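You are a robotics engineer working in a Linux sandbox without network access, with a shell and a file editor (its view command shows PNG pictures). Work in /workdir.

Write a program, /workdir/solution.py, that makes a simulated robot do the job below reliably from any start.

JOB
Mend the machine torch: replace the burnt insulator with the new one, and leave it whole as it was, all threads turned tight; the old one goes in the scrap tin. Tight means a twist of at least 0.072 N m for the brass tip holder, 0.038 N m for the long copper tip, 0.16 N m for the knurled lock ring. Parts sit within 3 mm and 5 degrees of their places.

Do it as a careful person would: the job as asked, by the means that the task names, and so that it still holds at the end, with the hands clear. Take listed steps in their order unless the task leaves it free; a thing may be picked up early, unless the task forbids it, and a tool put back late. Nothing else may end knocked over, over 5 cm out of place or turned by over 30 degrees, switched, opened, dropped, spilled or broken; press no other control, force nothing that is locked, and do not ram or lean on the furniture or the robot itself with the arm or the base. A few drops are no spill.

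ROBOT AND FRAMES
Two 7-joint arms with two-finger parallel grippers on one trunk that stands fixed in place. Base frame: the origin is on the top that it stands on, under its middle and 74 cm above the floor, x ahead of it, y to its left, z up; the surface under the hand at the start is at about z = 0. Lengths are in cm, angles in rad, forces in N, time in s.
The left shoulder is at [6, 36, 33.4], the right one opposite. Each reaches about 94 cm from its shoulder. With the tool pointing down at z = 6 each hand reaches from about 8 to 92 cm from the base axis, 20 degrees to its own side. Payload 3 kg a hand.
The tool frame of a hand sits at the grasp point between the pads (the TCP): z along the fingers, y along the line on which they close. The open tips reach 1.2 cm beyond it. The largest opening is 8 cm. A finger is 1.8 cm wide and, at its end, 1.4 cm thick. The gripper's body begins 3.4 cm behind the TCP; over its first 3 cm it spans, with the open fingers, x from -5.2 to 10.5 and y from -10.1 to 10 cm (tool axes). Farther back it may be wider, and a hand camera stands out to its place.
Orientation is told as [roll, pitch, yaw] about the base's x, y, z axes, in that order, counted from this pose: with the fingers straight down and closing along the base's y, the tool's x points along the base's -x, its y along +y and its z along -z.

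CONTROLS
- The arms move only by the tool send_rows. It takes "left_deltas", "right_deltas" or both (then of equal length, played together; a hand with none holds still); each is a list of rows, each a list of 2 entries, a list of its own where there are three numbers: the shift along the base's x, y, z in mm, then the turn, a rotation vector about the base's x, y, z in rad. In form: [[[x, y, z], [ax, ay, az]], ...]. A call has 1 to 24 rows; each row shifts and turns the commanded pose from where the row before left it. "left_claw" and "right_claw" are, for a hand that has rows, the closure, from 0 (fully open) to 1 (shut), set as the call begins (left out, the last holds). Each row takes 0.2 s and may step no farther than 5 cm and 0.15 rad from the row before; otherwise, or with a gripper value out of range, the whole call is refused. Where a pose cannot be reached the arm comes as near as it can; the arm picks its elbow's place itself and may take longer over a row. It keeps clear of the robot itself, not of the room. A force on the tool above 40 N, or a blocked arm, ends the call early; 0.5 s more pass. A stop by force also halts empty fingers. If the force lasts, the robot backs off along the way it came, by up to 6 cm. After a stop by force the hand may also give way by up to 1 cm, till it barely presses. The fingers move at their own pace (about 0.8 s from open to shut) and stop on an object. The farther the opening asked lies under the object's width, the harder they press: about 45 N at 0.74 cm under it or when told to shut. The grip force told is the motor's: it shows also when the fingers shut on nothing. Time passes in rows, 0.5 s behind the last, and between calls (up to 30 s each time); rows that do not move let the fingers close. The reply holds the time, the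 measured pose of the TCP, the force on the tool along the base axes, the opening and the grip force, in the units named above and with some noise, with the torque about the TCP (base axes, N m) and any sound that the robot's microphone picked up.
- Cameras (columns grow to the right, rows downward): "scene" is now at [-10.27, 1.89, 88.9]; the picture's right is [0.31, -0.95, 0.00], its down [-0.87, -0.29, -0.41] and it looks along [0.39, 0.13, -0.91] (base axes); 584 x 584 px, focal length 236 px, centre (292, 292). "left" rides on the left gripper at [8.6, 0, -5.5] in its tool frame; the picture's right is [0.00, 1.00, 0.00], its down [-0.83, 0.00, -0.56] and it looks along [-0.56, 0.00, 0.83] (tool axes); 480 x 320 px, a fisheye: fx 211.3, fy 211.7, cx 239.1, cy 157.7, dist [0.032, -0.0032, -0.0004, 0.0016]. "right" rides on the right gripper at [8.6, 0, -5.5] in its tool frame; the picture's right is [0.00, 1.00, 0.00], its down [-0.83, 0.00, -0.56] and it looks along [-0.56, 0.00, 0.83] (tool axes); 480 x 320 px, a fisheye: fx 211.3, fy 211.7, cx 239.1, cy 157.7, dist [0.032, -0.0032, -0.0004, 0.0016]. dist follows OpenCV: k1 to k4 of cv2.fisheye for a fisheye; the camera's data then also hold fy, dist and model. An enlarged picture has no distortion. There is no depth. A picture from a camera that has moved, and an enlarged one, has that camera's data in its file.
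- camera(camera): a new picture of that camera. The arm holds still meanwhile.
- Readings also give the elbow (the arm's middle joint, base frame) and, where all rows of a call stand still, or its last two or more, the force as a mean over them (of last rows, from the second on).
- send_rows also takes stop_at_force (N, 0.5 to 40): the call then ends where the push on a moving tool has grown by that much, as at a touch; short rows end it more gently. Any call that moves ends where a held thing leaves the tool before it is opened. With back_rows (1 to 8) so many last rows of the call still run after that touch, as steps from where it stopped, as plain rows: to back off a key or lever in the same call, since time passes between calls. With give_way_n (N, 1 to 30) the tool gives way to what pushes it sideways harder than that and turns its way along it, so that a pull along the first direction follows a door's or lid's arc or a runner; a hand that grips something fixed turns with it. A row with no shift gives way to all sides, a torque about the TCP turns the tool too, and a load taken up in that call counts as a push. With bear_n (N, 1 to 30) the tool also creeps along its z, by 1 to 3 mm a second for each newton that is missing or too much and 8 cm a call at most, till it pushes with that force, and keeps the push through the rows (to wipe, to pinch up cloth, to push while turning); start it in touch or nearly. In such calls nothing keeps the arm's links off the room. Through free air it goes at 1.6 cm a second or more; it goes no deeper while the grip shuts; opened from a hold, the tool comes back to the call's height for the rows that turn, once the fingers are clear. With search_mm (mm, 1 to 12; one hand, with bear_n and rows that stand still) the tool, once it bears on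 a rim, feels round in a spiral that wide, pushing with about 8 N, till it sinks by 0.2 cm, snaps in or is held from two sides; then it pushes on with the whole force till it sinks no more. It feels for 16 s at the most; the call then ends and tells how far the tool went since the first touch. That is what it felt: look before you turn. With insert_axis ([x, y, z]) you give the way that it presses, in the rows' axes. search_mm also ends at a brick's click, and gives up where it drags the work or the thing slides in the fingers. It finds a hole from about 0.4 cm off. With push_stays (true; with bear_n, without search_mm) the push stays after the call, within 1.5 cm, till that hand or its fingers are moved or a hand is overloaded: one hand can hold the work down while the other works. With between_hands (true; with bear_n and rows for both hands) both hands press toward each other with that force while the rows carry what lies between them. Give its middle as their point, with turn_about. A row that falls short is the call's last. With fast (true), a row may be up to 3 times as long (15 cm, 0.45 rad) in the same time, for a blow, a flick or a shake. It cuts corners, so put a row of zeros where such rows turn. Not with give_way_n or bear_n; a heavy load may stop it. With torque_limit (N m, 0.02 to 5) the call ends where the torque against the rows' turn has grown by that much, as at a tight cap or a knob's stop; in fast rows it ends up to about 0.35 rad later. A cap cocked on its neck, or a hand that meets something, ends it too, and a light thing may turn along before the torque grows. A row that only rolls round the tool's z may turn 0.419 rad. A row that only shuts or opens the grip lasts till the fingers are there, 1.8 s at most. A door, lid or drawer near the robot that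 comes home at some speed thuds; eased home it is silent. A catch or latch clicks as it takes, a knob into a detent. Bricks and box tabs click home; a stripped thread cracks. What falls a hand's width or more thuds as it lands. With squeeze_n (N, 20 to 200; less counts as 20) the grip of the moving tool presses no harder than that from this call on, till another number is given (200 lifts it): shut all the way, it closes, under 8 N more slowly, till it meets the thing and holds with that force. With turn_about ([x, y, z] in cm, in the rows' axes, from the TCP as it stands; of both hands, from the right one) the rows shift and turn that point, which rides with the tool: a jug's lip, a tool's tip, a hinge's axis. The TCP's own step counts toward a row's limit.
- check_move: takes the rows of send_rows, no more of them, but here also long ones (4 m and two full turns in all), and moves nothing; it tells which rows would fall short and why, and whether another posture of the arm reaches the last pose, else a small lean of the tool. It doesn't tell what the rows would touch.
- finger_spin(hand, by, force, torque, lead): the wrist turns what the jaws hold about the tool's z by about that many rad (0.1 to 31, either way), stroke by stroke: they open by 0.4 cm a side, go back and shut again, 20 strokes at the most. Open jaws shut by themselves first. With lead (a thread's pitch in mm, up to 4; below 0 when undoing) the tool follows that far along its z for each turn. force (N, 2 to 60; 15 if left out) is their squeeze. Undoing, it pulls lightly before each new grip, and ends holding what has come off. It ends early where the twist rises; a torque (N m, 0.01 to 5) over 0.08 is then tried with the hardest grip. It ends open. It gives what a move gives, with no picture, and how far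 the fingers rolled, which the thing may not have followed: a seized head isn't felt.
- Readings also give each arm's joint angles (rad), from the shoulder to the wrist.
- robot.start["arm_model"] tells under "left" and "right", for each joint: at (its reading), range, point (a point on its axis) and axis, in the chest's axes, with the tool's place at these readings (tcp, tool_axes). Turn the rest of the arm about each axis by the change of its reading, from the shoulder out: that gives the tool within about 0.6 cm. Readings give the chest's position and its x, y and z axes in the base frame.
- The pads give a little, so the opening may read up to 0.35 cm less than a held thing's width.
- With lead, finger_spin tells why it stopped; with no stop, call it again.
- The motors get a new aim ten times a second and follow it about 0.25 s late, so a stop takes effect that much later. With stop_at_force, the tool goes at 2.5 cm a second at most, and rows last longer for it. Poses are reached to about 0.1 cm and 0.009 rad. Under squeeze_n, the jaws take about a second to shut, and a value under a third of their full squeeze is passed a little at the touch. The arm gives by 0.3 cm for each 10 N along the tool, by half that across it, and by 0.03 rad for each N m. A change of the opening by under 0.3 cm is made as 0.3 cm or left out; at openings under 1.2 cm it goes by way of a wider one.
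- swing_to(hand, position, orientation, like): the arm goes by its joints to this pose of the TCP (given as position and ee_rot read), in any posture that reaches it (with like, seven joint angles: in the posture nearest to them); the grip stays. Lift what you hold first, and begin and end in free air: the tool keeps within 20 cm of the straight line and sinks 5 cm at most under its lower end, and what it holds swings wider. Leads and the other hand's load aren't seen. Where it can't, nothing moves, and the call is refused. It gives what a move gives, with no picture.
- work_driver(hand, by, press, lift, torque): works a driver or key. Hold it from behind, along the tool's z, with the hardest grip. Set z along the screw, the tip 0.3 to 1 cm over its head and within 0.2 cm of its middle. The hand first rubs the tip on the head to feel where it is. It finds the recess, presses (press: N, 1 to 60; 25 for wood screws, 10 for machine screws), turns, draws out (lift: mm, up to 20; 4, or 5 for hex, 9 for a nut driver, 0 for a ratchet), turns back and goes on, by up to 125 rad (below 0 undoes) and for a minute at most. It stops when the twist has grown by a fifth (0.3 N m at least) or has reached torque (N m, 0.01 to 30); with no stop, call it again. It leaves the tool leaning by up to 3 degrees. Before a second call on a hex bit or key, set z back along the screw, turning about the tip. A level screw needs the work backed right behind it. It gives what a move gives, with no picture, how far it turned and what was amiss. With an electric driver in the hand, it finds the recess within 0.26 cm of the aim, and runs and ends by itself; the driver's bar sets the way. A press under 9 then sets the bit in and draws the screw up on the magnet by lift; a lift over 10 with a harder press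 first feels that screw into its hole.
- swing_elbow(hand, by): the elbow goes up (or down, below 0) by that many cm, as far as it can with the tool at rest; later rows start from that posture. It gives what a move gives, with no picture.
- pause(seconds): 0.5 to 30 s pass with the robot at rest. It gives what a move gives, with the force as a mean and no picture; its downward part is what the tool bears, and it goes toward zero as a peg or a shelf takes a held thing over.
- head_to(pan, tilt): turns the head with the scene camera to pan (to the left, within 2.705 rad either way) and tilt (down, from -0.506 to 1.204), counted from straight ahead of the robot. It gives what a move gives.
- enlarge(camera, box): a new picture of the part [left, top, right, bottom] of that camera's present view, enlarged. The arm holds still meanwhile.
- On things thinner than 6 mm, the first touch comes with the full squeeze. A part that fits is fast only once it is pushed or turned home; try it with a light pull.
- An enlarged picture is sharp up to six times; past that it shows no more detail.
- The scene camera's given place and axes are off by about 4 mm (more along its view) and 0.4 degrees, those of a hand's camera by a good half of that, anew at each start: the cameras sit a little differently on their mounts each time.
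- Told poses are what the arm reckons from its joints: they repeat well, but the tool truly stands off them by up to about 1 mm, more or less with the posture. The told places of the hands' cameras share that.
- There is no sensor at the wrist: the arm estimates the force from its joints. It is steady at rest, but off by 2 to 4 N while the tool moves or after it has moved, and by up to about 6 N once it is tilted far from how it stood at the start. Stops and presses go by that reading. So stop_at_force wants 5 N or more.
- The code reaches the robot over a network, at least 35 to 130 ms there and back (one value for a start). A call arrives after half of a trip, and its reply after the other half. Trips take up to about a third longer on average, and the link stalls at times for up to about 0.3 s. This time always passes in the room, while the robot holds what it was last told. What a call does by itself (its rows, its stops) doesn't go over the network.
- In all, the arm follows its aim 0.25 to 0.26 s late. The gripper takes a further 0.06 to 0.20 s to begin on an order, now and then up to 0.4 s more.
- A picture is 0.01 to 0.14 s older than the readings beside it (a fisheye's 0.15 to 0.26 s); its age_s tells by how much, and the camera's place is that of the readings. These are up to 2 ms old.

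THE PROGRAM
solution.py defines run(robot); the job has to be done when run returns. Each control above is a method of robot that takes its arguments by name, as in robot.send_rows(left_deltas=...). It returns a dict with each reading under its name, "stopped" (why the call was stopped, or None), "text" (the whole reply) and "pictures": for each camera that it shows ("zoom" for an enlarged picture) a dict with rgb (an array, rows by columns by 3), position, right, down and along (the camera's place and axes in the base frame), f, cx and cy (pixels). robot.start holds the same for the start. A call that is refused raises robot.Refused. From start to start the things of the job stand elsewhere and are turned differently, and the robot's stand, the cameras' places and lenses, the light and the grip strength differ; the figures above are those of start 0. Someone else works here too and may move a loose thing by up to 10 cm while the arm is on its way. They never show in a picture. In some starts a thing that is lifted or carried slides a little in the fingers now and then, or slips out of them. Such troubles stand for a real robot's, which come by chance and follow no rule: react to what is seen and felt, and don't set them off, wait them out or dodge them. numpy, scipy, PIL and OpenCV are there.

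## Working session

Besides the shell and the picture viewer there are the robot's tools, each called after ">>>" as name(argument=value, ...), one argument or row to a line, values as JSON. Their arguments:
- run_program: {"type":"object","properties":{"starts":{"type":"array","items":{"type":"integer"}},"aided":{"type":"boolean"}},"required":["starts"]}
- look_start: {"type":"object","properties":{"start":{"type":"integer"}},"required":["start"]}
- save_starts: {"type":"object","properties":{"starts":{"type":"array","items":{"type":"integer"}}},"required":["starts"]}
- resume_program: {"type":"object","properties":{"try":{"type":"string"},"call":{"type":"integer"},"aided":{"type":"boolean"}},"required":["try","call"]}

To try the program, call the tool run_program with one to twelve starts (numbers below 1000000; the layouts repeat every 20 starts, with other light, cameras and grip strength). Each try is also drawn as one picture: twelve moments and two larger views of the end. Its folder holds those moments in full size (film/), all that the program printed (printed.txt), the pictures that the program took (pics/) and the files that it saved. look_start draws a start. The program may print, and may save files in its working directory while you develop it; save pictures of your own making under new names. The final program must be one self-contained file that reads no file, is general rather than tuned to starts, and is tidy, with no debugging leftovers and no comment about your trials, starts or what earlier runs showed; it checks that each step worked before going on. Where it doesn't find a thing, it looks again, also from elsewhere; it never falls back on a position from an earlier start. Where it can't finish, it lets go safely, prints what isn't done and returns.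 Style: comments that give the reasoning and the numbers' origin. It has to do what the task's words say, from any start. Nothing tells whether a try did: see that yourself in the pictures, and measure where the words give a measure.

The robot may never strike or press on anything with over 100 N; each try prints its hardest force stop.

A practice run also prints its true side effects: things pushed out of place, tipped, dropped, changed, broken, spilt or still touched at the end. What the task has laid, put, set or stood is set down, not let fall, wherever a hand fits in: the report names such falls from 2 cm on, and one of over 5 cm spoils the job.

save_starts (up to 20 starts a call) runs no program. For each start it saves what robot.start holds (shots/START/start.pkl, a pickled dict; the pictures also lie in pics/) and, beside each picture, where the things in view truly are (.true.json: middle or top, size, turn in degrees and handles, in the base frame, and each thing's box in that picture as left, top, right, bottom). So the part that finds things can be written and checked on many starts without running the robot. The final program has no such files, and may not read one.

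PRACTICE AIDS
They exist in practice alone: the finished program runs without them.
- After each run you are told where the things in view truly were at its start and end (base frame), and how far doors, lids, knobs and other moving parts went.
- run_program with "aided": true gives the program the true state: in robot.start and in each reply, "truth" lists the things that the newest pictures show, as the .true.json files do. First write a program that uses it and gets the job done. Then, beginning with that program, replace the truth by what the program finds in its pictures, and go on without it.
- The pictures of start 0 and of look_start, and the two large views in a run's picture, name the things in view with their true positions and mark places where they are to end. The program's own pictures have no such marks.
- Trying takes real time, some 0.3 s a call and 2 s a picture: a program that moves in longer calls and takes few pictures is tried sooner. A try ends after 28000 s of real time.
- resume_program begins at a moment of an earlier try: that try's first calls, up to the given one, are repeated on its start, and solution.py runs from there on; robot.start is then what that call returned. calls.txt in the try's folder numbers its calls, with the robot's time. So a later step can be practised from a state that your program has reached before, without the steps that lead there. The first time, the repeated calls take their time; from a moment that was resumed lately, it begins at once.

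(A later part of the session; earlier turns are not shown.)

>>> run_program(
  starts=[41,42,43,45,46,47,48,53,54,55,57,58],
  aided=true,
)

```text
start 41: the program ran to its end; ended at 966 s after 493 calls; force stops 0; side effects: none; picture: runs/026_start41/film.png
truly, at the start (base frame, cm): new insulator middle [40.5, -11.5, 0.5], turned 62.0 degrees; long copper nozzle middle [32.0, -12.0, 9.8], turned -90.0 degrees; long copper tip middle [32.0, -12.0, 12.5], turned -90.0 degrees; knurled lock ring middle [32.0, -12.0, 5.4], turned -90.0 degrees; scrap tin top [44.1, 7.6, 0.4], turned -56.0 degrees; torch leaflet middle [56.8, -24.0, 13.3], turned -96.0 degrees; scrap tin middle [44.1, 7.6, 1.5], turned -56.0 degrees; mug middle [66.0, 36.0, 4.8], turned 50.0 degrees
truly, at the end (base frame, cm): new insulator middle [32.0, -12.0, 7.5], turned -8.0 degrees; long copper nozzle middle [32.0, -12.0, 9.8], turned -134.0 degrees; long copper tip middle [32.0, -12.0, 12.5], turned -149.0 degrees; knurled lock ring middle [32.0, -12.0, 5.4], turned 104.0 degrees; burnt insulator middle [44.4, 7.5, 0.9], turned -25.0 degrees; scrap tin top [44.1, 7.6, 0.4], turned -56.0 degrees; torch leaflet middle [56.8, -24.0, 13.3], turned -96.0 degrees; mug middle [66.0, 36.0, 4.8], turned 50.0 degrees
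The torch is mended and tight, and the burnt insulator is in the tin.

start 42: the program ran to its end; ended at 569 s after 294 calls; force stops 0; side effects: none; picture: runs/026_start42/film.png
truly, at the start (base frame, cm): new insulator middle [11.0, -12.4, 0.5], turned 93.0 degrees; long copper nozzle middle [27.0, -7.0, 9.8], turned -90.0 degrees; long copper tip middle [27.0, -7.0, 12.5], turned -90.0 degrees; knurled lock ring middle [27.0, -7.0, 5.4], turned -90.0 degrees; scrap tin top [31.2, 7.7, 0.4], turned -104.0 degrees; torch leaflet middle [55.0, -14.9, 13.3], turned -79.0 degrees; mug middle [61.0, 41.0, 4.8], turned 50.0 degrees
truly, at the end (base frame, cm): new insulator middle [27.0, -7.0, 7.5], turned -145.0 degrees; gas diffuser middle [27.0, -7.0, 8.8], turned -136.0 degrees; long copper nozzle middle [32.0, -20.1, 4.4], turned -88.0 degrees; brass tip holder middle [15.1, 1.0, 1.1], turned 93.0 degrees; long copper tip middle [15.1, 1.0, 3.0], turned 93.0 degrees; knurled lock ring middle [32.0, -20.1, 0.9], turned -82.0 degrees; burnt insulator middle [31.1, 7.5, 0.9], turned -72.0 degrees; scrap tin top [31.2, 7.7, 0.4], turned -104.0 degrees; mug middle [61.0, 41.0, 4.8], turned 50.0 degrees; torch leaflet middle [55.0, -14.9, 13.3], turned -79.0 degrees
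Stopped, as the left arm did not get to [15.  1.  2.] (stopped in row 11 (left hand): the arm was blocked (arm near the robot's body); the commanded pose is now the measured one). Not done: screw on the tip holder, tighten the tip, fit the nozzle, screw on the lock ring, clear the hands.

start 43: the program ran to its end; ended at 969 s after 494 calls; force stops 0; side effects: none; picture: runs/026_start43/film.png
truly, at the start (base frame, cm): new insulator middle [37.3, -1.1, 0.5], turned 19.0 degrees; long copper nozzle middle [32.0, -12.0, 9.8], turned -90.0 degrees; long copper tip middle [32.0, -12.0, 12.5], turned -90.0 degrees; knurled lock ring middle [32.0, -12.0, 5.4], turned -90.0 degrees; scrap tin top [25.8, 12.4, 0.4], turned -96.0 degrees; torch leaflet middle [56.1, -7.7, 13.3], turned -100.0 degrees; mug middle [66.0, 36.0, 4.8], turned 50.0 degrees
truly, at the end (base frame, cm): new insulator middle [32.0, -12.0, 7.5], turned 19.0 degrees; long copper nozzle middle [32.0, -12.0, 9.8], turned -141.0 degrees; long copper tip middle [32.0, -12.0, 12.5], turned -148.0 degrees; knurled lock ring middle [32.0, -12.0, 5.4], turned -132.0 degrees; burnt insulator middle [25.8, 12.7, 0.9], turned -140.0 degrees; scrap tin top [25.8, 12.4, 0.4], turned -96.0 degrees; mug middle [66.0, 36.0, 4.8], turned 50.0 degrees
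The torch is mended and tight, and the burnt insulator is in the tin.

start 45: the program ran to its end; ended at 1077 s after 559 calls; force stops 0; side effects: none; picture: runs/026_start45/film.png
truly, at the start (base frame, cm): new insulator middle [31.3, -17.6, 0.5], turned 144.0 degrees; long copper nozzle middle [27.0, -7.0, 9.8], turned -90.0 degrees; long copper tip middle [27.0, -7.0, 12.5], turned -90.0 degrees; knurled lock ring middle [27.0, -7.0, 5.4], turned -90.0 degrees; scrap tin top [18.3, 18.1, 0.4], turned -86.0 degrees; torch leaflet middle [53.9, -4.4, 13.3], turned -77.0 degrees; mug middle [61.0, 41.0, 4.8], turned 50.0 degrees
truly, at the end (base frame, cm): new insulator middle [27.0, -7.1, 7.5], turned 43.0 degrees; gas diffuser middle [27.0, -7.0, 8.8], turned -138.0 degrees; long copper nozzle middle [27.0, -7.0, 9.8], turned -136.0 degrees; brass tip holder middle [27.0, -7.0, 10.7], turned -148.0 degrees; long copper tip middle [27.0, -7.0, 12.5], turned -148.0 degrees; knurled lock ring middle [27.0, -7.0, 5.4], turned -127.0 degrees; burnt insulator middle [18.3, 18.4, 0.9], turned -14.0 degrees; scrap tin top [18.3, 18.1, 0.4], turned -86.0 degrees; mug middle [61.0, 41.0, 4.8], turned 50.0 degrees
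The torch is mended and tight, and the burnt insulator is in the tin.

start 46: the program ran to its end; ended at 73 s after 56 calls; force stops 0; side effects: none; picture: runs/026_start46/film.png
truly, at the start (base frame, cm): new insulator middle [32.1, -21.9, 0.5], turned -70.0 degrees; long copper nozzle middle [27.0, -12.0, 9.8], turned -90.0 degrees; long copper tip middle [27.0, -12.0, 12.5], turned -90.0 degrees; knurled lock ring middle [27.0, -12.0, 5.4], turned -90.0 degrees; scrap tin top [22.7, 15.4, 0.4], turned -107.0 degrees; torch leaflet middle [57.3, -9.0, 13.3], turned -94.0 degrees; mug middle [61.0, 36.0, 4.8], turned 50.0 degrees
truly, at the end (base frame, cm): new insulator middle [32.1, -21.9, 0.5], turned -70.0 degrees; long copper nozzle middle [27.0, -12.0, 9.8], turned -90.0 degrees; knurled lock ring middle [27.0, -12.0, 5.4], turned -90.0 degrees; scrap tin top [22.7, 15.4, 0.4], turned -107.0 degrees; mug middle [61.0, 36.0, 4.8], turned 50.0 degrees; torch leaflet middle [57.3, -9.0, 13.3], turned -94.0 degrees
Stopped, as the left arm did not get to [ 27. -12.  19.] (out of reach). Not done: undo the lock ring, take off the nozzle, take off the tip holder, take off the gas diffuser, scrap the burnt insulator, fit the new insulator, fit the gas diffuser, screw on the tip holder, tighten the tip, fit the nozzle, screw on the lock ring, clear the hands.

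start 47: the program ran to its end; ended at 1034 s after 532 calls; force stops 0; side effects: none; picture: runs/026_start47/film.png
truly, at the start (base frame, cm): new insulator middle [18.2, -18.4, 0.5], turned -144.0 degrees; long copper nozzle middle [32.0, -2.0, 9.8], turned -90.0 degrees; long copper tip middle [32.0, -2.0, 12.5], turned -90.0 degrees; knurled lock ring middle [32.0, -2.0, 5.4], turned -90.0 degrees; scrap tin top [32.6, 27.9, 0.4], turned -87.0 degrees; torch leaflet middle [55.9, -0.6, 13.3], turned -91.0 degrees; scrap tin middle [32.6, 27.9, 1.5], turned -87.0 degrees; mug middle [66.0, 46.0, 4.8], turned 50.0 degrees
truly, at the end (base frame, cm): new insulator middle [32.1, -2.0, 7.5], turned -119.0 degrees; long copper nozzle middle [32.0, -2.0, 9.8], turned -177.0 degrees; knurled lock ring middle [32.0, -2.0, 5.4], turned -170.0 degrees; burnt insulator middle [32.5, 28.2, 0.9], turned -33.0 degrees; scrap tin top [32.6, 27.9, 0.4], turned -87.0 degrees; mug middle [66.0, 46.0, 4.8], turned 50.0 degrees
The torch is mended and tight, and the burnt insulator is in the tin.

start 48: the program crashed; ended at 9 s after 12 calls; force stops 0; side effects: none; picture: runs/026_start48/film.png
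truly, at the start (base frame, cm): new insulator middle [33.6, -18.9, 0.5], turned 87.0 degrees; long copper nozzle middle [32.0, 8.0, 9.8], turned -90.0 degrees; long copper tip middle [32.0, 8.0, 12.5], turned -90.0 degrees; knurled lock ring middle [32.0, 8.0, 5.4], turned -90.0 degrees; scrap tin top [36.0, 23.0, 0.4], turned -121.0 degrees; torch leaflet middle [62.1, 13.0, 13.3], turned -102.0 degrees; scrap tin middle [36.0, 23.0, 1.5], turned -121.0 degrees; mug middle [66.0, 56.0, 4.8], turned 50.0 degrees
truly, at the end (base frame, cm): new insulator middle [33.6, -18.9, 0.5], turned 87.0 degrees; long copper nozzle middle [32.0, 8.0, 9.8], turned -90.0 degrees; long copper tip middle [32.0, 8.0, 12.5], turned -90.0 degrees; knurled lock ring middle [32.0, 8.0, 5.4], turned -90.0 degrees; scrap tin top [36.0, 23.0, 0.4], turned -121.0 degrees; mug middle [66.0, 56.0, 4.8], turned 50.0 degrees; torch leaflet middle [62.1, 13.0, 13.3], turned -102.0 degrees; scrap tin middle [36.0, 23.0, 1.5], turned -121.0 degrees
Traceback (most recent call last):
  File "solution.py", line 1173, in run
    _run(robot)
    ~~~~^^^^^^^
  File "solution.py", line 1157, in run
    step()
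    ~~~~^^
  File "/workdir/dev/hooks.py", line 19, in g
    try: r=f(*a,**k)
           ~^^^^^^^^
  File "solution.py", line 746, in survey
    if not self.search(NEW):
           ~~~~~~~~~~~^^^^^
  File "/workdir/dev/hooks.py", line 19, in g
    try: r=f(*a,**k)
           ~^^^^^^^^
  File "solution.py", line 803, in search
    for _, spot in zip(range(4), spots(view, part, points)):
                   ~~~^^^^^^^^^^^^^^^^^^^^^^^^^^^^^^^^^^^^^
  File "solution.py", line 393, in spots
    scores = view.sample(patches, points) * view.shows(points)
             ~~~~~~~~~~~^^^^^^^^^^^^^^^^^
  File "solution.py", line 267, in sample
    found = cv2.remap(image.astype(np.float32), uv, None, cv2.INTER_LINEAR)
cv2.error: OpenCV(4.12.0) /io/opencv/modules/imgproc/src/imgwarp.cpp:1713: error: (-215:Assertion failed) dst.cols < SHRT_MAX && dst.rows < SHRT_MAX && src.cols < SHRT_MAX && src.rows < SHRT_MAX in function 'remap'

start 53: the program ran to its end; ended at 955 s after 479 calls; force stops 0; side effects: none; picture: runs/026_start53/film.png
truly, at the start (base frame, cm): new insulator middle [36.4, -16.3, 0.5], turned 116.0 degrees; long copper nozzle middle [32.0, -7.0, 9.8], turned -90.0 degrees; long copper tip middle [32.0, -7.0, 12.5], turned -90.0 degrees; knurled lock ring middle [32.0, -7.0, 5.4], turned -90.0 degrees; scrap tin top [23.7, 10.6, 0.4], turned -82.0 degrees; torch leaflet middle [52.8, 6.6, 13.3], turned -92.0 degrees
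truly, at the end (base frame, cm): new insulator middle [32.0, -7.0, 7.5], turned 120.0 degrees; gas diffuser middle [32.0, -7.0, 8.8], turned -136.0 degrees; long copper nozzle middle [32.0, -7.0, 9.8], turned -135.0 degrees; brass tip holder middle [32.0, -7.0, 10.7], turned -144.0 degrees; long copper tip middle [32.0, -7.0, 12.5], turned -144.0 degrees; knurled lock ring middle [32.0, -7.0, 5.4], turned -7.0 degrees; burnt insulator middle [23.7, 10.4, 0.9], turned -56.0 degrees; scrap tin top [23.7, 10.6, 0.4], turned -82.0 degrees; mug middle [66.0, 41.0, 4.8], turned 50.0 degrees
The torch is mended and tight, and the burnt insulator is in the tin.

start 54: the program crashed; ended at 12 s after 13 calls; force stops 0; side effects: none; picture: runs/026_start54/film.png
truly, at the start (base frame, cm): new insulator middle [17.8, -13.5, 0.5], turned -145.0 degrees; long copper nozzle middle [32.0, -7.0, 9.8], turned -90.0 degrees; long copper tip middle [32.0, -7.0, 12.5], turned -90.0 degrees; knurled lock ring middle [32.0, -7.0, 5.4], turned -90.0 degrees; scrap tin top [39.2, 13.6, 0.4], turned -70.0 degrees; mug middle [66.0, 41.0, 4.8], turned 50.0 degrees; torch leaflet middle [61.5, -2.1, 13.3], turned -80.0 degrees; scrap tin middle [39.2, 13.6, 1.5], turned -70.0 degrees
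truly, at the end (base frame, cm): new insulator middle [17.8, -13.5, 0.5], turned -145.0 degrees; long copper nozzle middle [32.0, -7.0, 9.8], turned -90.0 degrees; knurled lock ring middle [32.0, -7.0, 5.4], turned -90.0 degrees; scrap tin top [39.2, 13.6, 0.4], turned -70.0 degrees; mug middle [66.0, 41.0, 4.8], turned 50.0 degrees; scrap tin middle [39.2, 13.6, 1.5], turned -70.0 degrees
Traceback (most recent call last):
  File "solution.py", line 1173, in run
    _run(robot)
    ~~~~^^^^^^^
  File "solution.py", line 1157, in run
    step()
    ~~~~^^
  File "/workdir/dev/hooks.py", line 19, in g
    try: r=f(*a,**k)
           ~^^^^^^^^
  File "solution.py", line 746, in survey
    if not self.search(NEW):
           ~~~~~~~~~~~^^^^^
  File "/workdir/dev/hooks.py", line 19, in g
    try: r=f(*a,**k)
           ~^^^^^^^^
  File "solution.py", line 803, in search
    for _, spot in zip(range(4), spots(view, part, points)):
                   ~~~^^^^^^^^^^^^^^^^^^^^^^^^^^^^^^^^^^^^^
  File "solution.py", line 393, in spots
    scores = view.sample(patches, points) * view.shows(points)
             ~~~~~~~~~~~^^^^^^^^^^^^^^^^^
  File "solution.py", line 267, in sample
    found = cv2.remap(image.astype(np.float32), uv, None, cv2.INTER_LINEAR)
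cv2.error: OpenCV(4.12.0) /io/opencv/modules/imgproc/src/imgwarp.cpp:1713: error: (-215:Assertion failed) dst.cols < SHRT_MAX && dst.rows < SHRT_MAX && src.cols < SHRT_MAX && src.rows < SHRT_MAX in function 'remap'

start 55: the program ran to its end; ended at 610 s after 338 calls; force stops 0; side effects: none; picture: runs/026_start55/film.png
truly, at the start (base frame, cm): new insulator middle [38.3, -13.8, 0.5], turned -38.0 degrees; long copper nozzle middle [27.0, -7.0, 9.8], turned -90.0 degrees; knurled lock ring middle [27.0, -7.0, 5.4], turned -90.0 degrees; scrap tin top [19.4, 15.1, 0.4], turned -102.0 degrees; torch leaflet middle [56.5, -13.1, 13.3], turned -78.0 degrees; mug middle [61.0, 41.0, 4.8], turned 50.0 degrees
truly, at the end (base frame, cm): new insulator middle [27.0, -7.0, 7.5], turned 43.0 degrees; gas diffuser middle [27.0, -7.0, 8.8], turned -136.0 degrees; long copper nozzle middle [30.0, 7.0, 4.4], turned -113.0 degrees; brass tip holder middle [28.8, -25.5, 0.8], turned 38.0 degrees; long copper tip middle [29.9, -27.0, 0.8], turned 38.0 degrees; knurled lock ring middle [30.0, 7.0, 0.9], turned -103.0 degrees; burnt insulator middle [19.5, 15.5, 0.9], turned -32.0 degrees; scrap tin top [19.4, 15.1, 0.4], turned -102.0 degrees; mug middle [61.0, 41.0, 4.8], turned 50.0 degrees; torch leaflet middle [56.5, -13.1, 13.3], turned -78.0 degrees
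Stopped, as no hand can get at the tip holder. Not done: screw on the tip holder, tighten the tip, fit the nozzle, screw on the lock ring, clear the hands.

start 57: the program ran to its end; ended at 967 s after 485 calls; force stops 0; side effects: none; picture: runs/026_start57/film.png
truly, at the start (base frame, cm): new insulator middle [24.0, -19.6, 0.5], turned 143.0 degrees; long copper nozzle middle [32.0, -12.0, 9.8], turned -90.0 degrees; long copper tip middle [32.0, -12.0, 12.5], turned -90.0 degrees; knurled lock ring middle [32.0, -12.0, 5.4], turned -90.0 degrees; scrap tin top [44.6, 12.4, 0.4], turned -101.0 degrees; torch leaflet middle [55.3, -22.3, 13.3], turned -77.0 degrees; scrap tin middle [44.6, 12.4, 1.5], turned -101.0 degrees; mug middle [66.0, 36.0, 4.8], turned 50.0 degrees
truly, at the end (base frame, cm): new insulator middle [32.0, -12.1, 7.5], turned 56.0 degrees; long copper nozzle middle [32.0, -12.0, 9.8], turned -136.0 degrees; long copper tip middle [32.0, -12.0, 12.5], turned -148.0 degrees; knurled lock ring middle [32.0, -12.0, 5.4], turned -131.0 degrees; burnt insulator middle [44.5, 12.2, 0.9], turned -72.0 degrees; scrap tin top [44.6, 12.4, 0.4], turned -101.0 degrees; torch leaflet middle [55.3, -22.3, 13.3], turned -77.0 degrees; mug middle [66.0, 36.0, 4.8], turned 50.0 degrees
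The torch is mended and tight, and the burnt insulator is in the tin.

start 58: the program ran to its end; ended at 557 s after 380 calls; force stops 0; side effects: none; picture: runs/026_start58/film.png
truly, at the start (base frame, cm): new insulator middle [22.4, -12.4, 0.5], turned 76.0 degrees; long copper nozzle middle [27.0, 3.0, 9.8], turned -90.0 degrees; long copper tip middle [27.0, 3.0, 12.5], turned -90.0 degrees; knurled lock ring middle [27.0, 3.0, 5.4], turned -90.0 degrees; scrap tin top [25.4, 32.1, 0.4], turned -53.0 degrees; torch leaflet middle [53.9, -10.0, 13.3], turned -75.0 degrees; scrap tin middle [25.4, 32.1, 1.5], turned -53.0 degrees; mug middle [61.0, 51.0, 4.8], turned 50.0 degrees
truly, at the end (base frame, cm): new insulator middle [22.4, -12.4, 0.5], turned 76.0 degrees; gas diffuser middle [15.0, -5.1, 0.8], turned 117.0 degrees; long copper nozzle middle [36.1, 16.0, 4.4], turned -64.0 degrees; brass tip holder middle [32.0, -10.1, 1.1], turned -95.0 degrees; long copper tip middle [32.0, -10.1, 3.0], turned -95.0 degrees; knurled lock ring middle [36.0, 16.0, 0.9], turned -43.0 degrees; burnt insulator middle [40.2, -7.1, 0.5], turned -45.0 degrees; scrap tin top [25.4, 32.1, 0.4], turned -53.0 degrees; mug middle [61.0, 51.0, 4.8], turned 50.0 degrees; torch leaflet middle [53.9, -10.0, 13.3], turned -75.0 degrees
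Stopped, as the burnt insulator could not be brought to its place in 6 tries. Not done: scrap the burnt insulator, fit the new insulator, fit the gas diffuser, screw on the tip holder, tighten the tip, fit the nozzle, screw on the lock ring, clear the hands.
```

```bash
cd /workdir && ls && ls dev && wc -l dev/p*.py && cat dev/p1_geometry.py
```

```text
dev
pics
runs
shots
solution.py
start0
__pycache__
build.sh
hooks.py
job.py
job_aided_old.py
kin.py
lg.sh
lib.py
mont.py
p1_geometry.py
p2_vision.py
p3_arm.py
p4_job.py
pk.py
q.py
sol_aided.py
sum.py
trailer.py
vis.py
wrap.py
  228 dev/p1_geometry.py
  169 dev/p2_vision.py
  167 dev/p3_arm.py
  596 dev/p4_job.py
   10 dev/pk.py
 1170 total
"""Mend the machine torch: swap its burnt insulator for the new one and scrap the old.

From the neck up the torch is: insulator and gas diffuser (both loose on a stem), tip
holder (screwed on, the tip screwed into it), nozzle (loose) and lock ring (screwed on
over the nozzle's flange). The parts come off from the top, wait on the table and go
back in the reverse order. The tip stays in its holder and the ring on its nozzle.

One arm does all the work on the torch, so only that arm needs the torch's axis to a
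fraction of a millimetre. The other carries what lies out of the first one's reach.

Lengths are in cm, angles in rad, forces in N, twists in N m. A hand's pose is the array
[x, y, z, yaw, pitch]. The sizes of things are measured from pictures and by touch.
"""
import cv2
import numpy as np
from scipy.spatial.transform import Rotation

UP = np.array([0.0, 0.0, 1.0])
TURN = 2 * np.pi


class GiveUp(Exception):
    """The job cannot go on; the text says why."""


class Lost(Exception):
    """The part is not where it should be, be that the fingers, the table or the torch."""


# ---------------------------------------------------------------- geometry

def unit(v):
    return v / np.linalg.norm(v, axis=-1, keepdims=True)


def wrap(angle):
    return (angle + np.pi) % TURN - np.pi


def at(xy, z):
    return np.array([xy[0], xy[1], z], float)


def pose(xy, z, yaw, pitch=0.0):
    return np.array([xy[0], xy[1], z, yaw, pitch], float)


def raised(p, z):
    """The same pose at another height."""
    return pose(p, z, p[3], p[4])


def line(a, b, step=4.0, turn=0.14):
    """Poses from a (left out) to b, within a row's limits of 5 cm and 0.15 rad."""
    n = max(np.linalg.norm(b[:3] - a[:3]) / step, np.linalg.norm(b[3:] - a[3:]) / turn)
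    return list(np.linspace(a, b, max(1, int(np.ceil(n))) + 1)[1:])


def tool_axes(yaw, pitch):
    """The tool's x, y, z as columns. A positive pitch lifts the camera's side."""
    return Rotation.from_euler("yz", [pitch, yaw]).as_matrix() * [-1, 1, -1]


def lattice(xs, ys, zs):
    return np.stack(np.meshgrid(xs, ys, zs), -1).reshape(-1, 3).astype(float)


def around(reach, step):
    """The offsets from -reach to reach, zero among them."""
    n = round(reach / step)
    return np.arange(-n, n + 1) * step


def local(points, place):
    """Coordinates along and across a thing that stands at place = (x, y, yaw)."""
    d, c, s = points[..., :2] - place[:2], np.cos(place[2]), np.sin(place[2])
    return d @ [c, s], d @ [-s, c]


def placed(points, places):
    """A thing's own points in the base frame, for each of the places (x, y, yaw)."""
    x, y, yaw = places.T[..., None]
    c, s, (a, b, z) = np.cos(yaw), np.sin(yaw), points.T
    return np.stack(np.broadcast_arrays(x + c * a - s * b, y + s * a + c * b, z), -1)


# ---------------------------------------------------------------- the things

# Colour tests. They take log(red/green), log(blue/green) and log(green), each less the
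# table's, which cancels a camera's cast and exposure. Each bound lies about halfway
# between the table (0, 0, 0) and the material, whose usual values are given.
def is_green(a, b, light):
    return (a < -0.25) & (b < 0.1)  # (-0.55, -0.25)


def is_copper(a, b, light):
    return (a > 0.25) & (b < -0.2)  # (0.5, -0.6)


def is_brass(a, b, light):
    return (a > 0.05) & (b < -0.3)  # (0.2, -0.8); copper passes too


def is_red(a, b, light):
    return (a > 0.25) & (b > -0.1)  # (0.55, 0.2)


def is_blue(a, b, light):
    return (a < 0.05) & (b > 0.25)  # (-0.15, 0.5)


def is_white(a, b, light):
    return (a > -0.25) & (b > 0.08) & (light > -0.4)  # (-0.08, 0.16, 0.3)


def is_dark(a, b, light):
    return light < -0.7  # -1.2 and less


class Part:
    """A round part of the torch.

    profile: (height, radius) from its foot up; bore: the radius of its hole;
    seat: the height of its foot when it is set on the torch; hold: the TCP's height over
    its foot; widths: the least and the most that the gripper reads when it holds the part;
    sag: how much lower than its foot's due place something of it may hang.
    """

    def __init__(self, name, profile, bore, seat, colour=None, hold=0.0, widths=(0, 0), sag=0.0):
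        self.name, self.profile, self.bore, self.seat = name, np.array(profile, float), bore, seat
        self.colour, self.hold, self.widths = colour, hold, widths
        self.height, self.radius = self.profile.max(0)
        self.hang = hold + sag
        self.opening = widths[1] + 1.4  # 0.7 to spare on each side


# The short parts are held with the finger tips (1.2 beyond the TCP) just over their foot.
OLD = Part("burnt insulator", [(0, 0.96), (1.0, 0.96)], 0.58, 7.0, is_dark, 1.4, (1.6, 2.1), 0.5)
NEW = Part("new insulator", [(0, 0.96), (1.0, 0.96)], 0.58, 7.0, is_green, 1.4, (1.6, 2.1), 0.5)
DIFFUSER = Part("gas diffuser", [(0, 0.95), (1.6, 0.95)], 0.57, 8.0, is_white, 1.45, (1.6, 2.1), 1.0)
HOLDER = Part("tip holder", [(0, 0.85), (2.2, 0.85), (2.2, 0.47), (3.6, 0.47), (4.4, 0.29)],
              0, 10.15, is_brass, 1.5, (1.35, 1.95), 1.5)
# The nozzle has the loose lock ring round its foot. It is held on its straight wall with its
# top 0.8 under the gripper's body; the ring sags by 0.9, and it can slide by 4 and still hang on.
NOZZLE = Part("nozzle", [(0, 1.87), (1.7, 1.87), (1.7, 1.28), (6.4, 1.28), (8.8, 1.03)],
              0.81, 5.4, is_copper, 5.9, (2.0, 2.85), 4.9)
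# Two outlines that are only looked at: the ring alone, and ring and nozzle screwed down.
RING = Part("lock ring", [(0, 1.87), (1.7, 1.87)], 1.28, 4.55)
TORCH = Part("torch", [(0, 1.85), (1.7, 1.85), (1.7, 1.28), (7.25, 1.28), (9.65, 1.03)], 0.81, 4.55)


class Thread:
    """A screwed part and the strokes that turn it.

    tight, loose: the height of the grip when the part is home and when it is just off;
    slant: the hand's pitch; rolls: the ends of a stroke, as yaws from the arm's heading.
    """

    def __init__(self, part, tight, loose, lead, slant, opening, rolls):
        self.part, self.tight, self.loose, self.lead = part, tight, loose, lead
        self.slant, self.opening, self.rolls = slant, opening, rolls
        self.turns = (loose - tight) / lead

    def grip(self, axis, yaw, z):
        """A slanted hand stays 0.3 back, which keeps its body 0.5 clear of the nozzle."""
        back = 0.3 * tool_axes(yaw, self.slant)[:, 2] * (self.slant > 0)
        return np.r_[at(axis, z) - back, yaw, self.slant]

    def sweep(self, axis, yaws, z, rise=0.0):
        """Poses round the axis from the first yaw (left out) to the second."""
        n = max(1, int(np.ceil(abs(yaws[1] - yaws[0]) / 0.145)))
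        return [self.grip(axis, *p) for p in np.linspace([yaws[0], z], [yaws[1], z + rise], n + 1)[1:]]


# The fingers are too short to reach the ring from above, past the nozzle. Slanted by 50 degrees
# the hand has the nozzle's top between its body and its camera, and can sweep a third of a turn.
RING_THREAD = Thread(RING, 5.4, 6.3, 0.15, np.radians(50), 4.9, (0.4, 2.5))
HOLDER_THREAD = Thread(HOLDER, 11.1, 11.65, 0.125, 0.0, 2.9, (-1.25, 2.94))

STEM_TOP = 10.5  # the end of the stud on the bare stem
TIP_GRIP = 13.25  # here the pads are on the tip alone, 0.25 over the holder
PLATE, BLOCK, TIN = (4.5, 6.0, 1.0), (2.4, 2.4, 2.7), (6.0, 5.0, 3.0)  # half sides and top
TIN_FLOOR = 0.4
LEAFLET_HALF, LEAFLET_TOP, LEAFLET_DEPTH, LEAFLET_LEAN = 21.0, 26.5, 19.3, 0.53


def shell(low, high, gap=1.0):
    """Points on the faces of a box."""
    points = lattice(*[np.linspace(a, b, int(np.ceil((b - a) / gap)) + 1) for a, b in zip(low, high)])
    return points[(np.isclose(points, low) | np.isclose(points, high)).any(1)]


# The hand in tool axes: the gripper's body in two steps, the box on its back, the camera
# and the wrist.
HAND = np.vstack([shell([-1.9, -10.3, -6], [1.9, 10.3, -3.6]), shell([-2.8, -10.5, -11], [2.8, 10.5, -6], 2),
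                  shell([-5.3, -2, -8.6], [-3, 2, -4.8]), shell([7.5, -1.3, -8.6], [11, 1.3, -5.3]),
                  shell([-4.5, -4.5, -27], [4.5, 4.5, -11], 2.5)])


def finger_points(opening):
    w = opening / 2
    finger = np.vstack([shell([-0.9, w, -0.8], [0.9, w + 1.4, 1.2], 0.7),
                        shell([-1.1, w + 0.8, -3.6], [1.1, w + 2.6, -1.6])])
    return np.vstack([finger, finger * [1, -1, 1]])


# Obstacles are functions that give, for points, a lower bound of the distance from them.
def post(xy, radius, top):
    xy = np.array(xy[:2], float)
    return lambda p: np.maximum(np.linalg.norm(p[..., :2] - xy, axis=-1) - radius, p[..., 2] - top)


def slab(place, size, hollow=False):
    def distance(p):
        a, b = local(p, place)
        out = np.maximum(np.abs(a) - size[0], np.abs(b) - size[1])
        return np.maximum(np.abs(out + 0.3) - 0.3 if hollow else out, p[..., 2] - size[2])
    return distance


def easel(place):
    """The leaflet, by the middle of its foot line; it leans back towards its own +y."""
    def distance(p):
        a, b = local(p, place)
        face = (LEAFLET_LEAN * p[..., 2] - b) / np.hypot(1, LEAFLET_LEAN)
        return np.max([np.abs(a) - LEAFLET_HALF, face, p[..., 2] - LEAFLET_TOP, b - LEAFLET_DEPTH], 0)
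    return distance
```

```bash
cd /workdir && cat dev/p2_vision.py dev/p3_arm.py
```

```text
# ---------------------------------------------------------------- seeing

FINGER_ROW = 205  # the fingers and the gripper's body fill a hand camera's picture from here down
EDGE = 0.03  # a slope of the log picture that is well over the grain's and the wood's
SEEN = 0.28  # an outline scores 0.45 and more on its part, 0.16 at the most on bare wood
LOCATED = 0.45  # a border scores 0.6 and more on its thing


class View:
    """A picture with its camera's data. wood is the table's colour for that camera."""

    def __init__(self, picture, eye_error, wood):
        self.rgb, self.wood = picture["rgb"], wood
        self.eye = np.array(picture["position"]) + eye_error
        self.axes = unit(np.array([picture[k] for k in ("right", "down", "along")], float))
        self.focal = np.array([picture["f"], picture.get("fy") or picture["f"]])
        self.middle = np.array([picture["cx"], picture["cy"]])
        self.lens = picture["dist"] if picture.get("model") == "fisheye" else None

    def project(self, points):
        d = (points - self.eye) @ self.axes.T
        r = np.maximum(np.hypot(d[..., 0], d[..., 1]), 1e-9)
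        angle = np.minimum(np.arctan2(r, d[..., 2]), 1.5)
        if self.lens is None:
            radius = np.tan(angle)
        else:
            radius = angle * (1 + np.polyval([*self.lens[::-1], 0], angle * angle))
        return self.middle + self.focal * d[..., :2] * (radius / r)[..., None]

    def shows(self, points):
        """Which points fall in the part of a fisheye picture that the hand leaves free."""
        uv = self.project(points)
        return (np.linalg.norm(uv - self.middle, axis=-1) < 225) & (uv[..., 1] > 2) & (uv[..., 1] < FINGER_ROW)

    def sample(self, image, points):
        """The image's values where the points fall; zero outside it."""
        uv = self.project(points).astype(np.float32).reshape(-1, points.shape[-2], 2)
        found = cv2.remap(image.astype(np.float32), uv, None, cv2.INTER_LINEAR)
        return found.reshape(points.shape[:-1] + image.shape[2:])

    def logs(self, blur):
        """In logarithms an edge is as strong in the shade as in the light."""
        return np.log(cv2.GaussianBlur(self.rgb.astype(np.float32), (0, 0), blur) + 8)

    def colours(self):
        red, green, blue = self.logs(0.8).transpose(2, 0, 1)
        return np.dstack([red - green, blue - green, green]) - self.wood

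    def mask(self, colour):
        return colour(*self.colours().transpose(2, 0, 1))

    def edges(self, blur):
        """Cosine and sine of twice the gradient's direction, fading out where it is weak."""
        logs = self.logs(blur)
        gx, gy = (cv2.Sobel(logs, cv2.CV_32F, *order) * blur / 8 for order in ((1, 0), (0, 1)))
        xx, yy, xy = (gx * gx).mean(2), (gy * gy).mean(2), (gx * gy).mean(2)
        return np.dstack([xx - yy, 2 * xy]) / (xx + yy + EDGE ** 2)[..., None]


def border(size, grow, z):
    """Points round a rectangle of the given half sides, grown by so much."""
    steps = np.linspace(-1, 1, 7)
    points = lattice(steps, steps, [0])
    return points[np.abs(points).max(1) == 1] * (np.array(size) + grow) + z * UP


def leaflet_border(grow):
    """Points along the foot and up the lower half of both sides of the leaflet's face."""
    foot = [(a, 0, 0) for a in np.linspace(-20, 20, 21)]
    sides = [(s * (LEAFLET_HALF + grow), LEAFLET_LEAN * z, z) for s in (-1, 1) for z in range(2, 12)]
    return np.vstack([np.array(foot) + [0, -grow, 0], sides])


def locate(views, colour, inside, outside, places):
    """Find a large thing by its colour: the place (x, y, yaw) at which most of the points
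    just inside its border show the colour and fewest of those just outside do.

    Starts from the best of the given places and returns the place and a score up to 1.
    """
    masks = [cv2.GaussianBlur(v.mask(colour).astype(np.float32), (0, 0), 1.5) for v in views]

    def share(points):
        shown = [v.shows(points) for v in views]
        hits = sum(s * v.sample(m, points) for v, m, s in zip(views, masks, shown))
        return (hits / np.maximum(sum(shown), 1)).mean(-1)

    for reach in (3.0, 1.0, 0.3, 0.0):
        scores = np.concatenate([share(placed(inside, p)) - share(placed(outside, p))
                                 for p in np.array_split(places, len(places) // 2000 + 1)])
        best = places[scores.argmax()]
        places = best + reach * lattice(around(1, 0.25), around(1, 0.25), around(0.12, 0.03))
    return best, scores.max()


def outline(part, foot, axis, eye):
    """The part's edges that the eye sees, as points from its foot and their tangents."""
    to_eye = eye - foot
    across = to_eye - (to_eye @ axis) * axis
    u = unit(across)
    v = np.cross(axis, u)
    heights, radii = part.profile.T
    square = np.r_[True, np.diff(heights) == 0] | np.r_[np.diff(heights) == 0, True]
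    rims = list(part.profile[square])
    if part.bore:
        rims.append((part.height * (to_eye @ axis > part.height / 2), part.bore))
    points, tangents = [], []
    for h, r in rims:
        a = np.linspace(0, TURN, int(14 + 22 * r), endpoint=False)[:, None]
        points.append(h * axis + r * (np.cos(a) * u + np.sin(a) * v))
        tangents.append(np.cos(a) * v - np.sin(a) * u)
    for (h0, r0), (h1, r1) in zip(part.profile[:-1], part.profile[1:]):
        if h1 == h0:
            continue
        # A cone's wall turns away from the eye where the cosine of the angle from u is:
        cosine = (r0 + (r1 - r0) * (to_eye @ axis - h0) / (h1 - h0)) / np.linalg.norm(across)
        for side in (-1, 1) if abs(cosine) < 1 else ():
            w = cosine * u + side * np.sqrt(1 - cosine ** 2) * v
            a, b = h0 * axis + r0 * w, h1 * axis + r1 * w
            points.append(a + np.linspace(0.1, 0.9, int(2 + 4 * (h1 - h0)))[:, None] * (b - a))
            tangents.append(np.tile(unit(b - a), (len(points[-1]), 1)))
    points, tangents = np.vstack(points), np.vstack(tangents)
    rays = points[:, None] + unit(to_eye - points)[:, None] * np.arange(0.1, 9, 0.1)[:, None]
    along = rays @ axis
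    wall = np.interp(along, heights, radii, left=0, right=0)
    seen = (np.linalg.norm(rays - along[..., None] * axis, axis=-1) > wall - 0.03).all(1)
    return points[seen], tangents[seen]


def match(view, edges, part, feet, axis):
    """For each foot, how well the picture's edges run along the part's outline (up to 1)."""
    foot = feet.mean(0)
    points, tangents = outline(part, foot, axis, view.eye)
    du, dv = (view.project(foot + points + 0.01 * tangents) - view.project(foot + points)).T
    angle = 2 * np.arctan2(dv, du)
    found = view.sample(edges, feet[:, None] + points)
    return -(found[..., 0] * np.cos(angle) + found[..., 1] * np.sin(angle)).mean(1)


def fit(view, part, foot, reach, depth=False):
    """The upright part's foot within reach of a guess, coarse to fine, and its score.

    With depth the height is sought too; only the long torch tells that in one picture.
    """
    pixels_per_cm = view.focal[0] / np.linalg.norm(foot - view.eye)
    for reach, step in ((reach, 0.12 if depth else 0.08), (0.25, 0.04), (0.06, 0.015)):
        feet = foot + lattice(around(reach, step), around(reach, step), around(min(reach, 1) * depth, step))
        scores = match(view, view.edges(max(1.0, 0.6 * step * pixels_per_cm)), part, feet, UP)
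        foot = feet[scores.argmax()]
    return foot, scores.max()


def level(view, part, axis):
    """The height of the part's foot on the torch's axis, and its score."""
    feet = at(axis, part.seat) + lattice(around(0.06, 0.06), around(0.06, 0.06), np.arange(-1, 3, 0.03))
    scores = match(view, view.edges(1.5), part, feet, UP)
    return feet[scores.argmax(), 2], scores.max()


def spots(view, part, points):
    """The points, best first, where a patch of the part's colour stands out from its ground."""
    mask = view.mask(part.colour).astype(np.float32)
    # From the overview's height a part is some 5 pixels in radius.
    patches = cv2.GaussianBlur(mask, (0, 0), 2.5) - cv2.GaussianBlur(mask, (0, 0), 8)
    scores = view.sample(patches, points) * view.shows(points)
    while scores.max() > 0.08:
        best = points[scores.argmax()]
        scores[np.linalg.norm(points - best, axis=1) < 3] = 0
        yield best

# ---------------------------------------------------------------- one arm

class Arm:
    """One arm with its gripper and camera. aim is the commanded pose, which rows count from."""

    def __init__(self, robot, side):
        self.robot, self.side = robot, side
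        self.sign = 1 if side == "left" else -1
        model = robot.start["arm_model"][side]
        self.base = np.array(model["point"][0][:2])
        self.wrist = np.sort(self.sign * np.array(model["range"][6]))
        self.opening, self.load = 8.0, None
        self.offset = 0.0  # of the load's axis from the TCP, along the tool's x
        self.eye_error, self.wood, self.mount = np.zeros(3), 0.0, None
        self.read(robot.start)
        self.adopt()

    def read(self, reply):
        self.pos = np.array(reply[self.side + "_position"])
        self.axes = Rotation.from_euler("xyz", reply[self.side + "_ee_rot"]).as_matrix() * [-1, 1, -1]
        self.width, self.joints = reply[self.side + "_width"], reply[self.side + "_joint angles"]
        self.reply = reply

    def adopt(self, near=None):
        """Take the measured pose as the aim, as the robot does after a stop.

        The yaw counts on past half a turn, as the wrist joint does; near tells which turn.
        """
        if near is None:
            near = self.heading(self.pos) + self.sign * self.joints[6]
        yaw = near + wrap(np.arctan2(-self.axes[0, 1], self.axes[1, 1]) - near)
        self.aim = np.r_[self.pos, yaw, np.arctan2(self.axes[2, 0], -self.axes[2, 2])]
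        self.aim_axes = self.axes

    def heading(self, xy):
        return np.arctan2(xy[1] - self.base[1], xy[0] - self.base[0])

    def reach(self, points):
        return np.linalg.norm(points[..., :2] - self.base, axis=-1)

    def rows(self, poses):
        """Rows through the poses, rounded as the robot rounds them, and where they lead."""
        pos, axes, rows = self.aim[:3], self.aim_axes, []
        for p in poses:
            shift = np.round((p[:3] - pos) * 10, 1)
            turn = np.round(Rotation.from_matrix(tool_axes(*p[3:]) @ axes.T).as_rotvec(), 3)
            turn *= np.abs(turn).max() > 0.0015  # a resting row stays one
            pos, axes = pos + shift / 10, Rotation.from_rotvec(turn).as_matrix() @ axes
            rows.append([shift.tolist(), turn.tolist()])
        return rows, pos, axes

    def can(self, stops):
        """Whether the arm can follow straight lines through the stops."""
        poses = [p for a, b in zip([self.aim, *stops], stops) for p in line(a, b, 99, 2.0)]
        reply = self.robot.check_move(**{self.side + "_deltas": self.rows(poses)[0]})
        return "fall short" not in reply["text"]

    def play(self, poses, opening=None, **options):
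        """Go through the poses, a row each. False if the arm stopped or fell short."""
        if opening is not None:
            self.opening = opening
        for k in range(0, len(poses), 24):
            batch = poses[k:k + 24]
            rows, pos, axes = self.rows(batch)
            order = {self.side + "_deltas": rows, self.side + "_claw": 1 - self.opening / 8}
            self.read(self.robot.send_rows(**order, **options))
            arrived = not self.reply["stopped"] and "out of reach" not in self.reply["text"]
            if arrived:
                self.aim, self.aim_axes = np.r_[pos, batch[-1][3:]], axes
            else:
                self.adopt(min(batch, key=self.distance)[3])
            if self.load and (not self.holds(self.load) or "left the tool" in self.reply["text"]):
                raise Lost
            if not arrived:
                return False
        return True

    def distance(self, p):
        """How far the hand is from a pose; a radian moves the hand's ends by 10 cm."""
        turn = Rotation.from_matrix(tool_axes(*p[3:]) @ self.axes.T).magnitude()
        return np.linalg.norm(p[:3] - self.pos) + 10 * turn

    def path(self, stops, step):
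        """Straight lines through the stops; a resting row at each keeps the arm from cutting it."""
        return [p for a, b in zip([self.aim, *stops], stops) if np.abs(b - a).max() > 0.01
                for p in line(a, b, step) + [b]]

    def follow(self, poses, opening=None):
        if not self.play(poses, opening):
            why = self.reply["stopped"] or "out of reach"
            raise GiveUp(f"the {self.side} arm did not get to {poses[-1][:3].round()} ({why})")

    def go(self, goal, step=4.0):
        self.follow(self.path([goal], step))

    def rise(self, z, step=4.0):
        self.go(raised(self.aim, max(z, self.aim[2])), step=step)

    def centre(self, goal):
        """Joint friction leaves the hand up to 0.1 off: aim past the goal by what is missing."""
        self.go(goal)
        for _ in range(2):
            miss = goal[:2] - self.pos[:2]
            if np.linalg.norm(miss) > 0.04:
                self.go(self.aim + np.r_[miss, 0, 0, 0])

    def lower(self, z, force, opening=None):
        """Go down to z or until the push has grown by force. Returns what is left of the way.

        The force reading jumps by up to 4 N as the arm sets off, so one early stop proves nothing.
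        """
        goal = raised(self.aim, z)
        for _ in range(2):
            self.play([self.aim, *line(self.aim, goal, 0.4), goal], opening, stop_at_force=force)
            if self.pos[2] - z < 0.6:
                break
        return self.pos[2] - z

    def shut(self, squeeze=22):
        """Grip; 22 N hold a part against some 18 N along the fingers, and then let it slide."""
        self.play([self.aim], 0.0, squeeze_n=squeeze)

    def open(self, opening):
        self.load = None
        self.play([self.aim], opening)

    def holds(self, part):
        return part.widths[0] < self.width < part.widths[1]

    def twisted(self):
        """With the upper arm upright, joints 1 and 3 share an axis and drift apart as the hand
        rolls. The elbow would then swing out sideways, towards the wall, on the next long way."""
        return abs(self.joints[2]) > 1.1

    def untwist(self):
        q = self.joints
        self.read(self.robot.swing_to(hand=self.side, position=self.pos.tolist(),
                                      orientation=list(self.reply[self.side + "_ee_rot"]),
                                      like=[q[0] + q[2], q[1], 0.0, q[3], 0.0, q[5], q[6]]))
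        self.adopt()

    def view(self, picture):
        return View(picture, self.axes @ self.eye_error, self.wood)

    def look(self):
        picture = self.robot.camera(camera=self.side)["pictures"][self.side]
        if self.mount is None:
            self.mount = self.view(picture)  # the same camera, in tool axes
            self.mount.eye, self.mount.axes = (self.mount.eye - self.pos) @ self.axes, self.mount.axes @ self.axes
        view = self.view(picture)
        if np.isscalar(self.wood):
            # The middle of the picture looks at the table's working area, which is mostly bare.
            table = lattice(np.arange(14, 38), np.arange(-20, 20), [0])
            self.wood = view.wood = np.median(view.sample(view.colours(), table[view.shows(table)]), 0)
        return view

    def zoom(self, part, foot, margin):
        """An enlarged picture that takes in the part and a margin round it."""
        r = part.radius + margin
        box = foot + lattice([-r, r], [-r, r], [0, part.height])
        pixels = self.mount.project((box - self.pos) @ self.axes)
        low, high, size = pixels.min(0), pixels.max(0), self.mount.rgb.shape[1::-1]
        half = np.clip((high - low).max() / 2, 40, 110)  # under 80 pixels it shows no more
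        middle = np.clip((low + high) / 2, half, np.array(size) - half)
        box = [int(v) for v in np.r_[middle - half, middle + half]]
        return self.view(self.robot.enlarge(camera=self.side, box=box)["pictures"]["zoom"])
```

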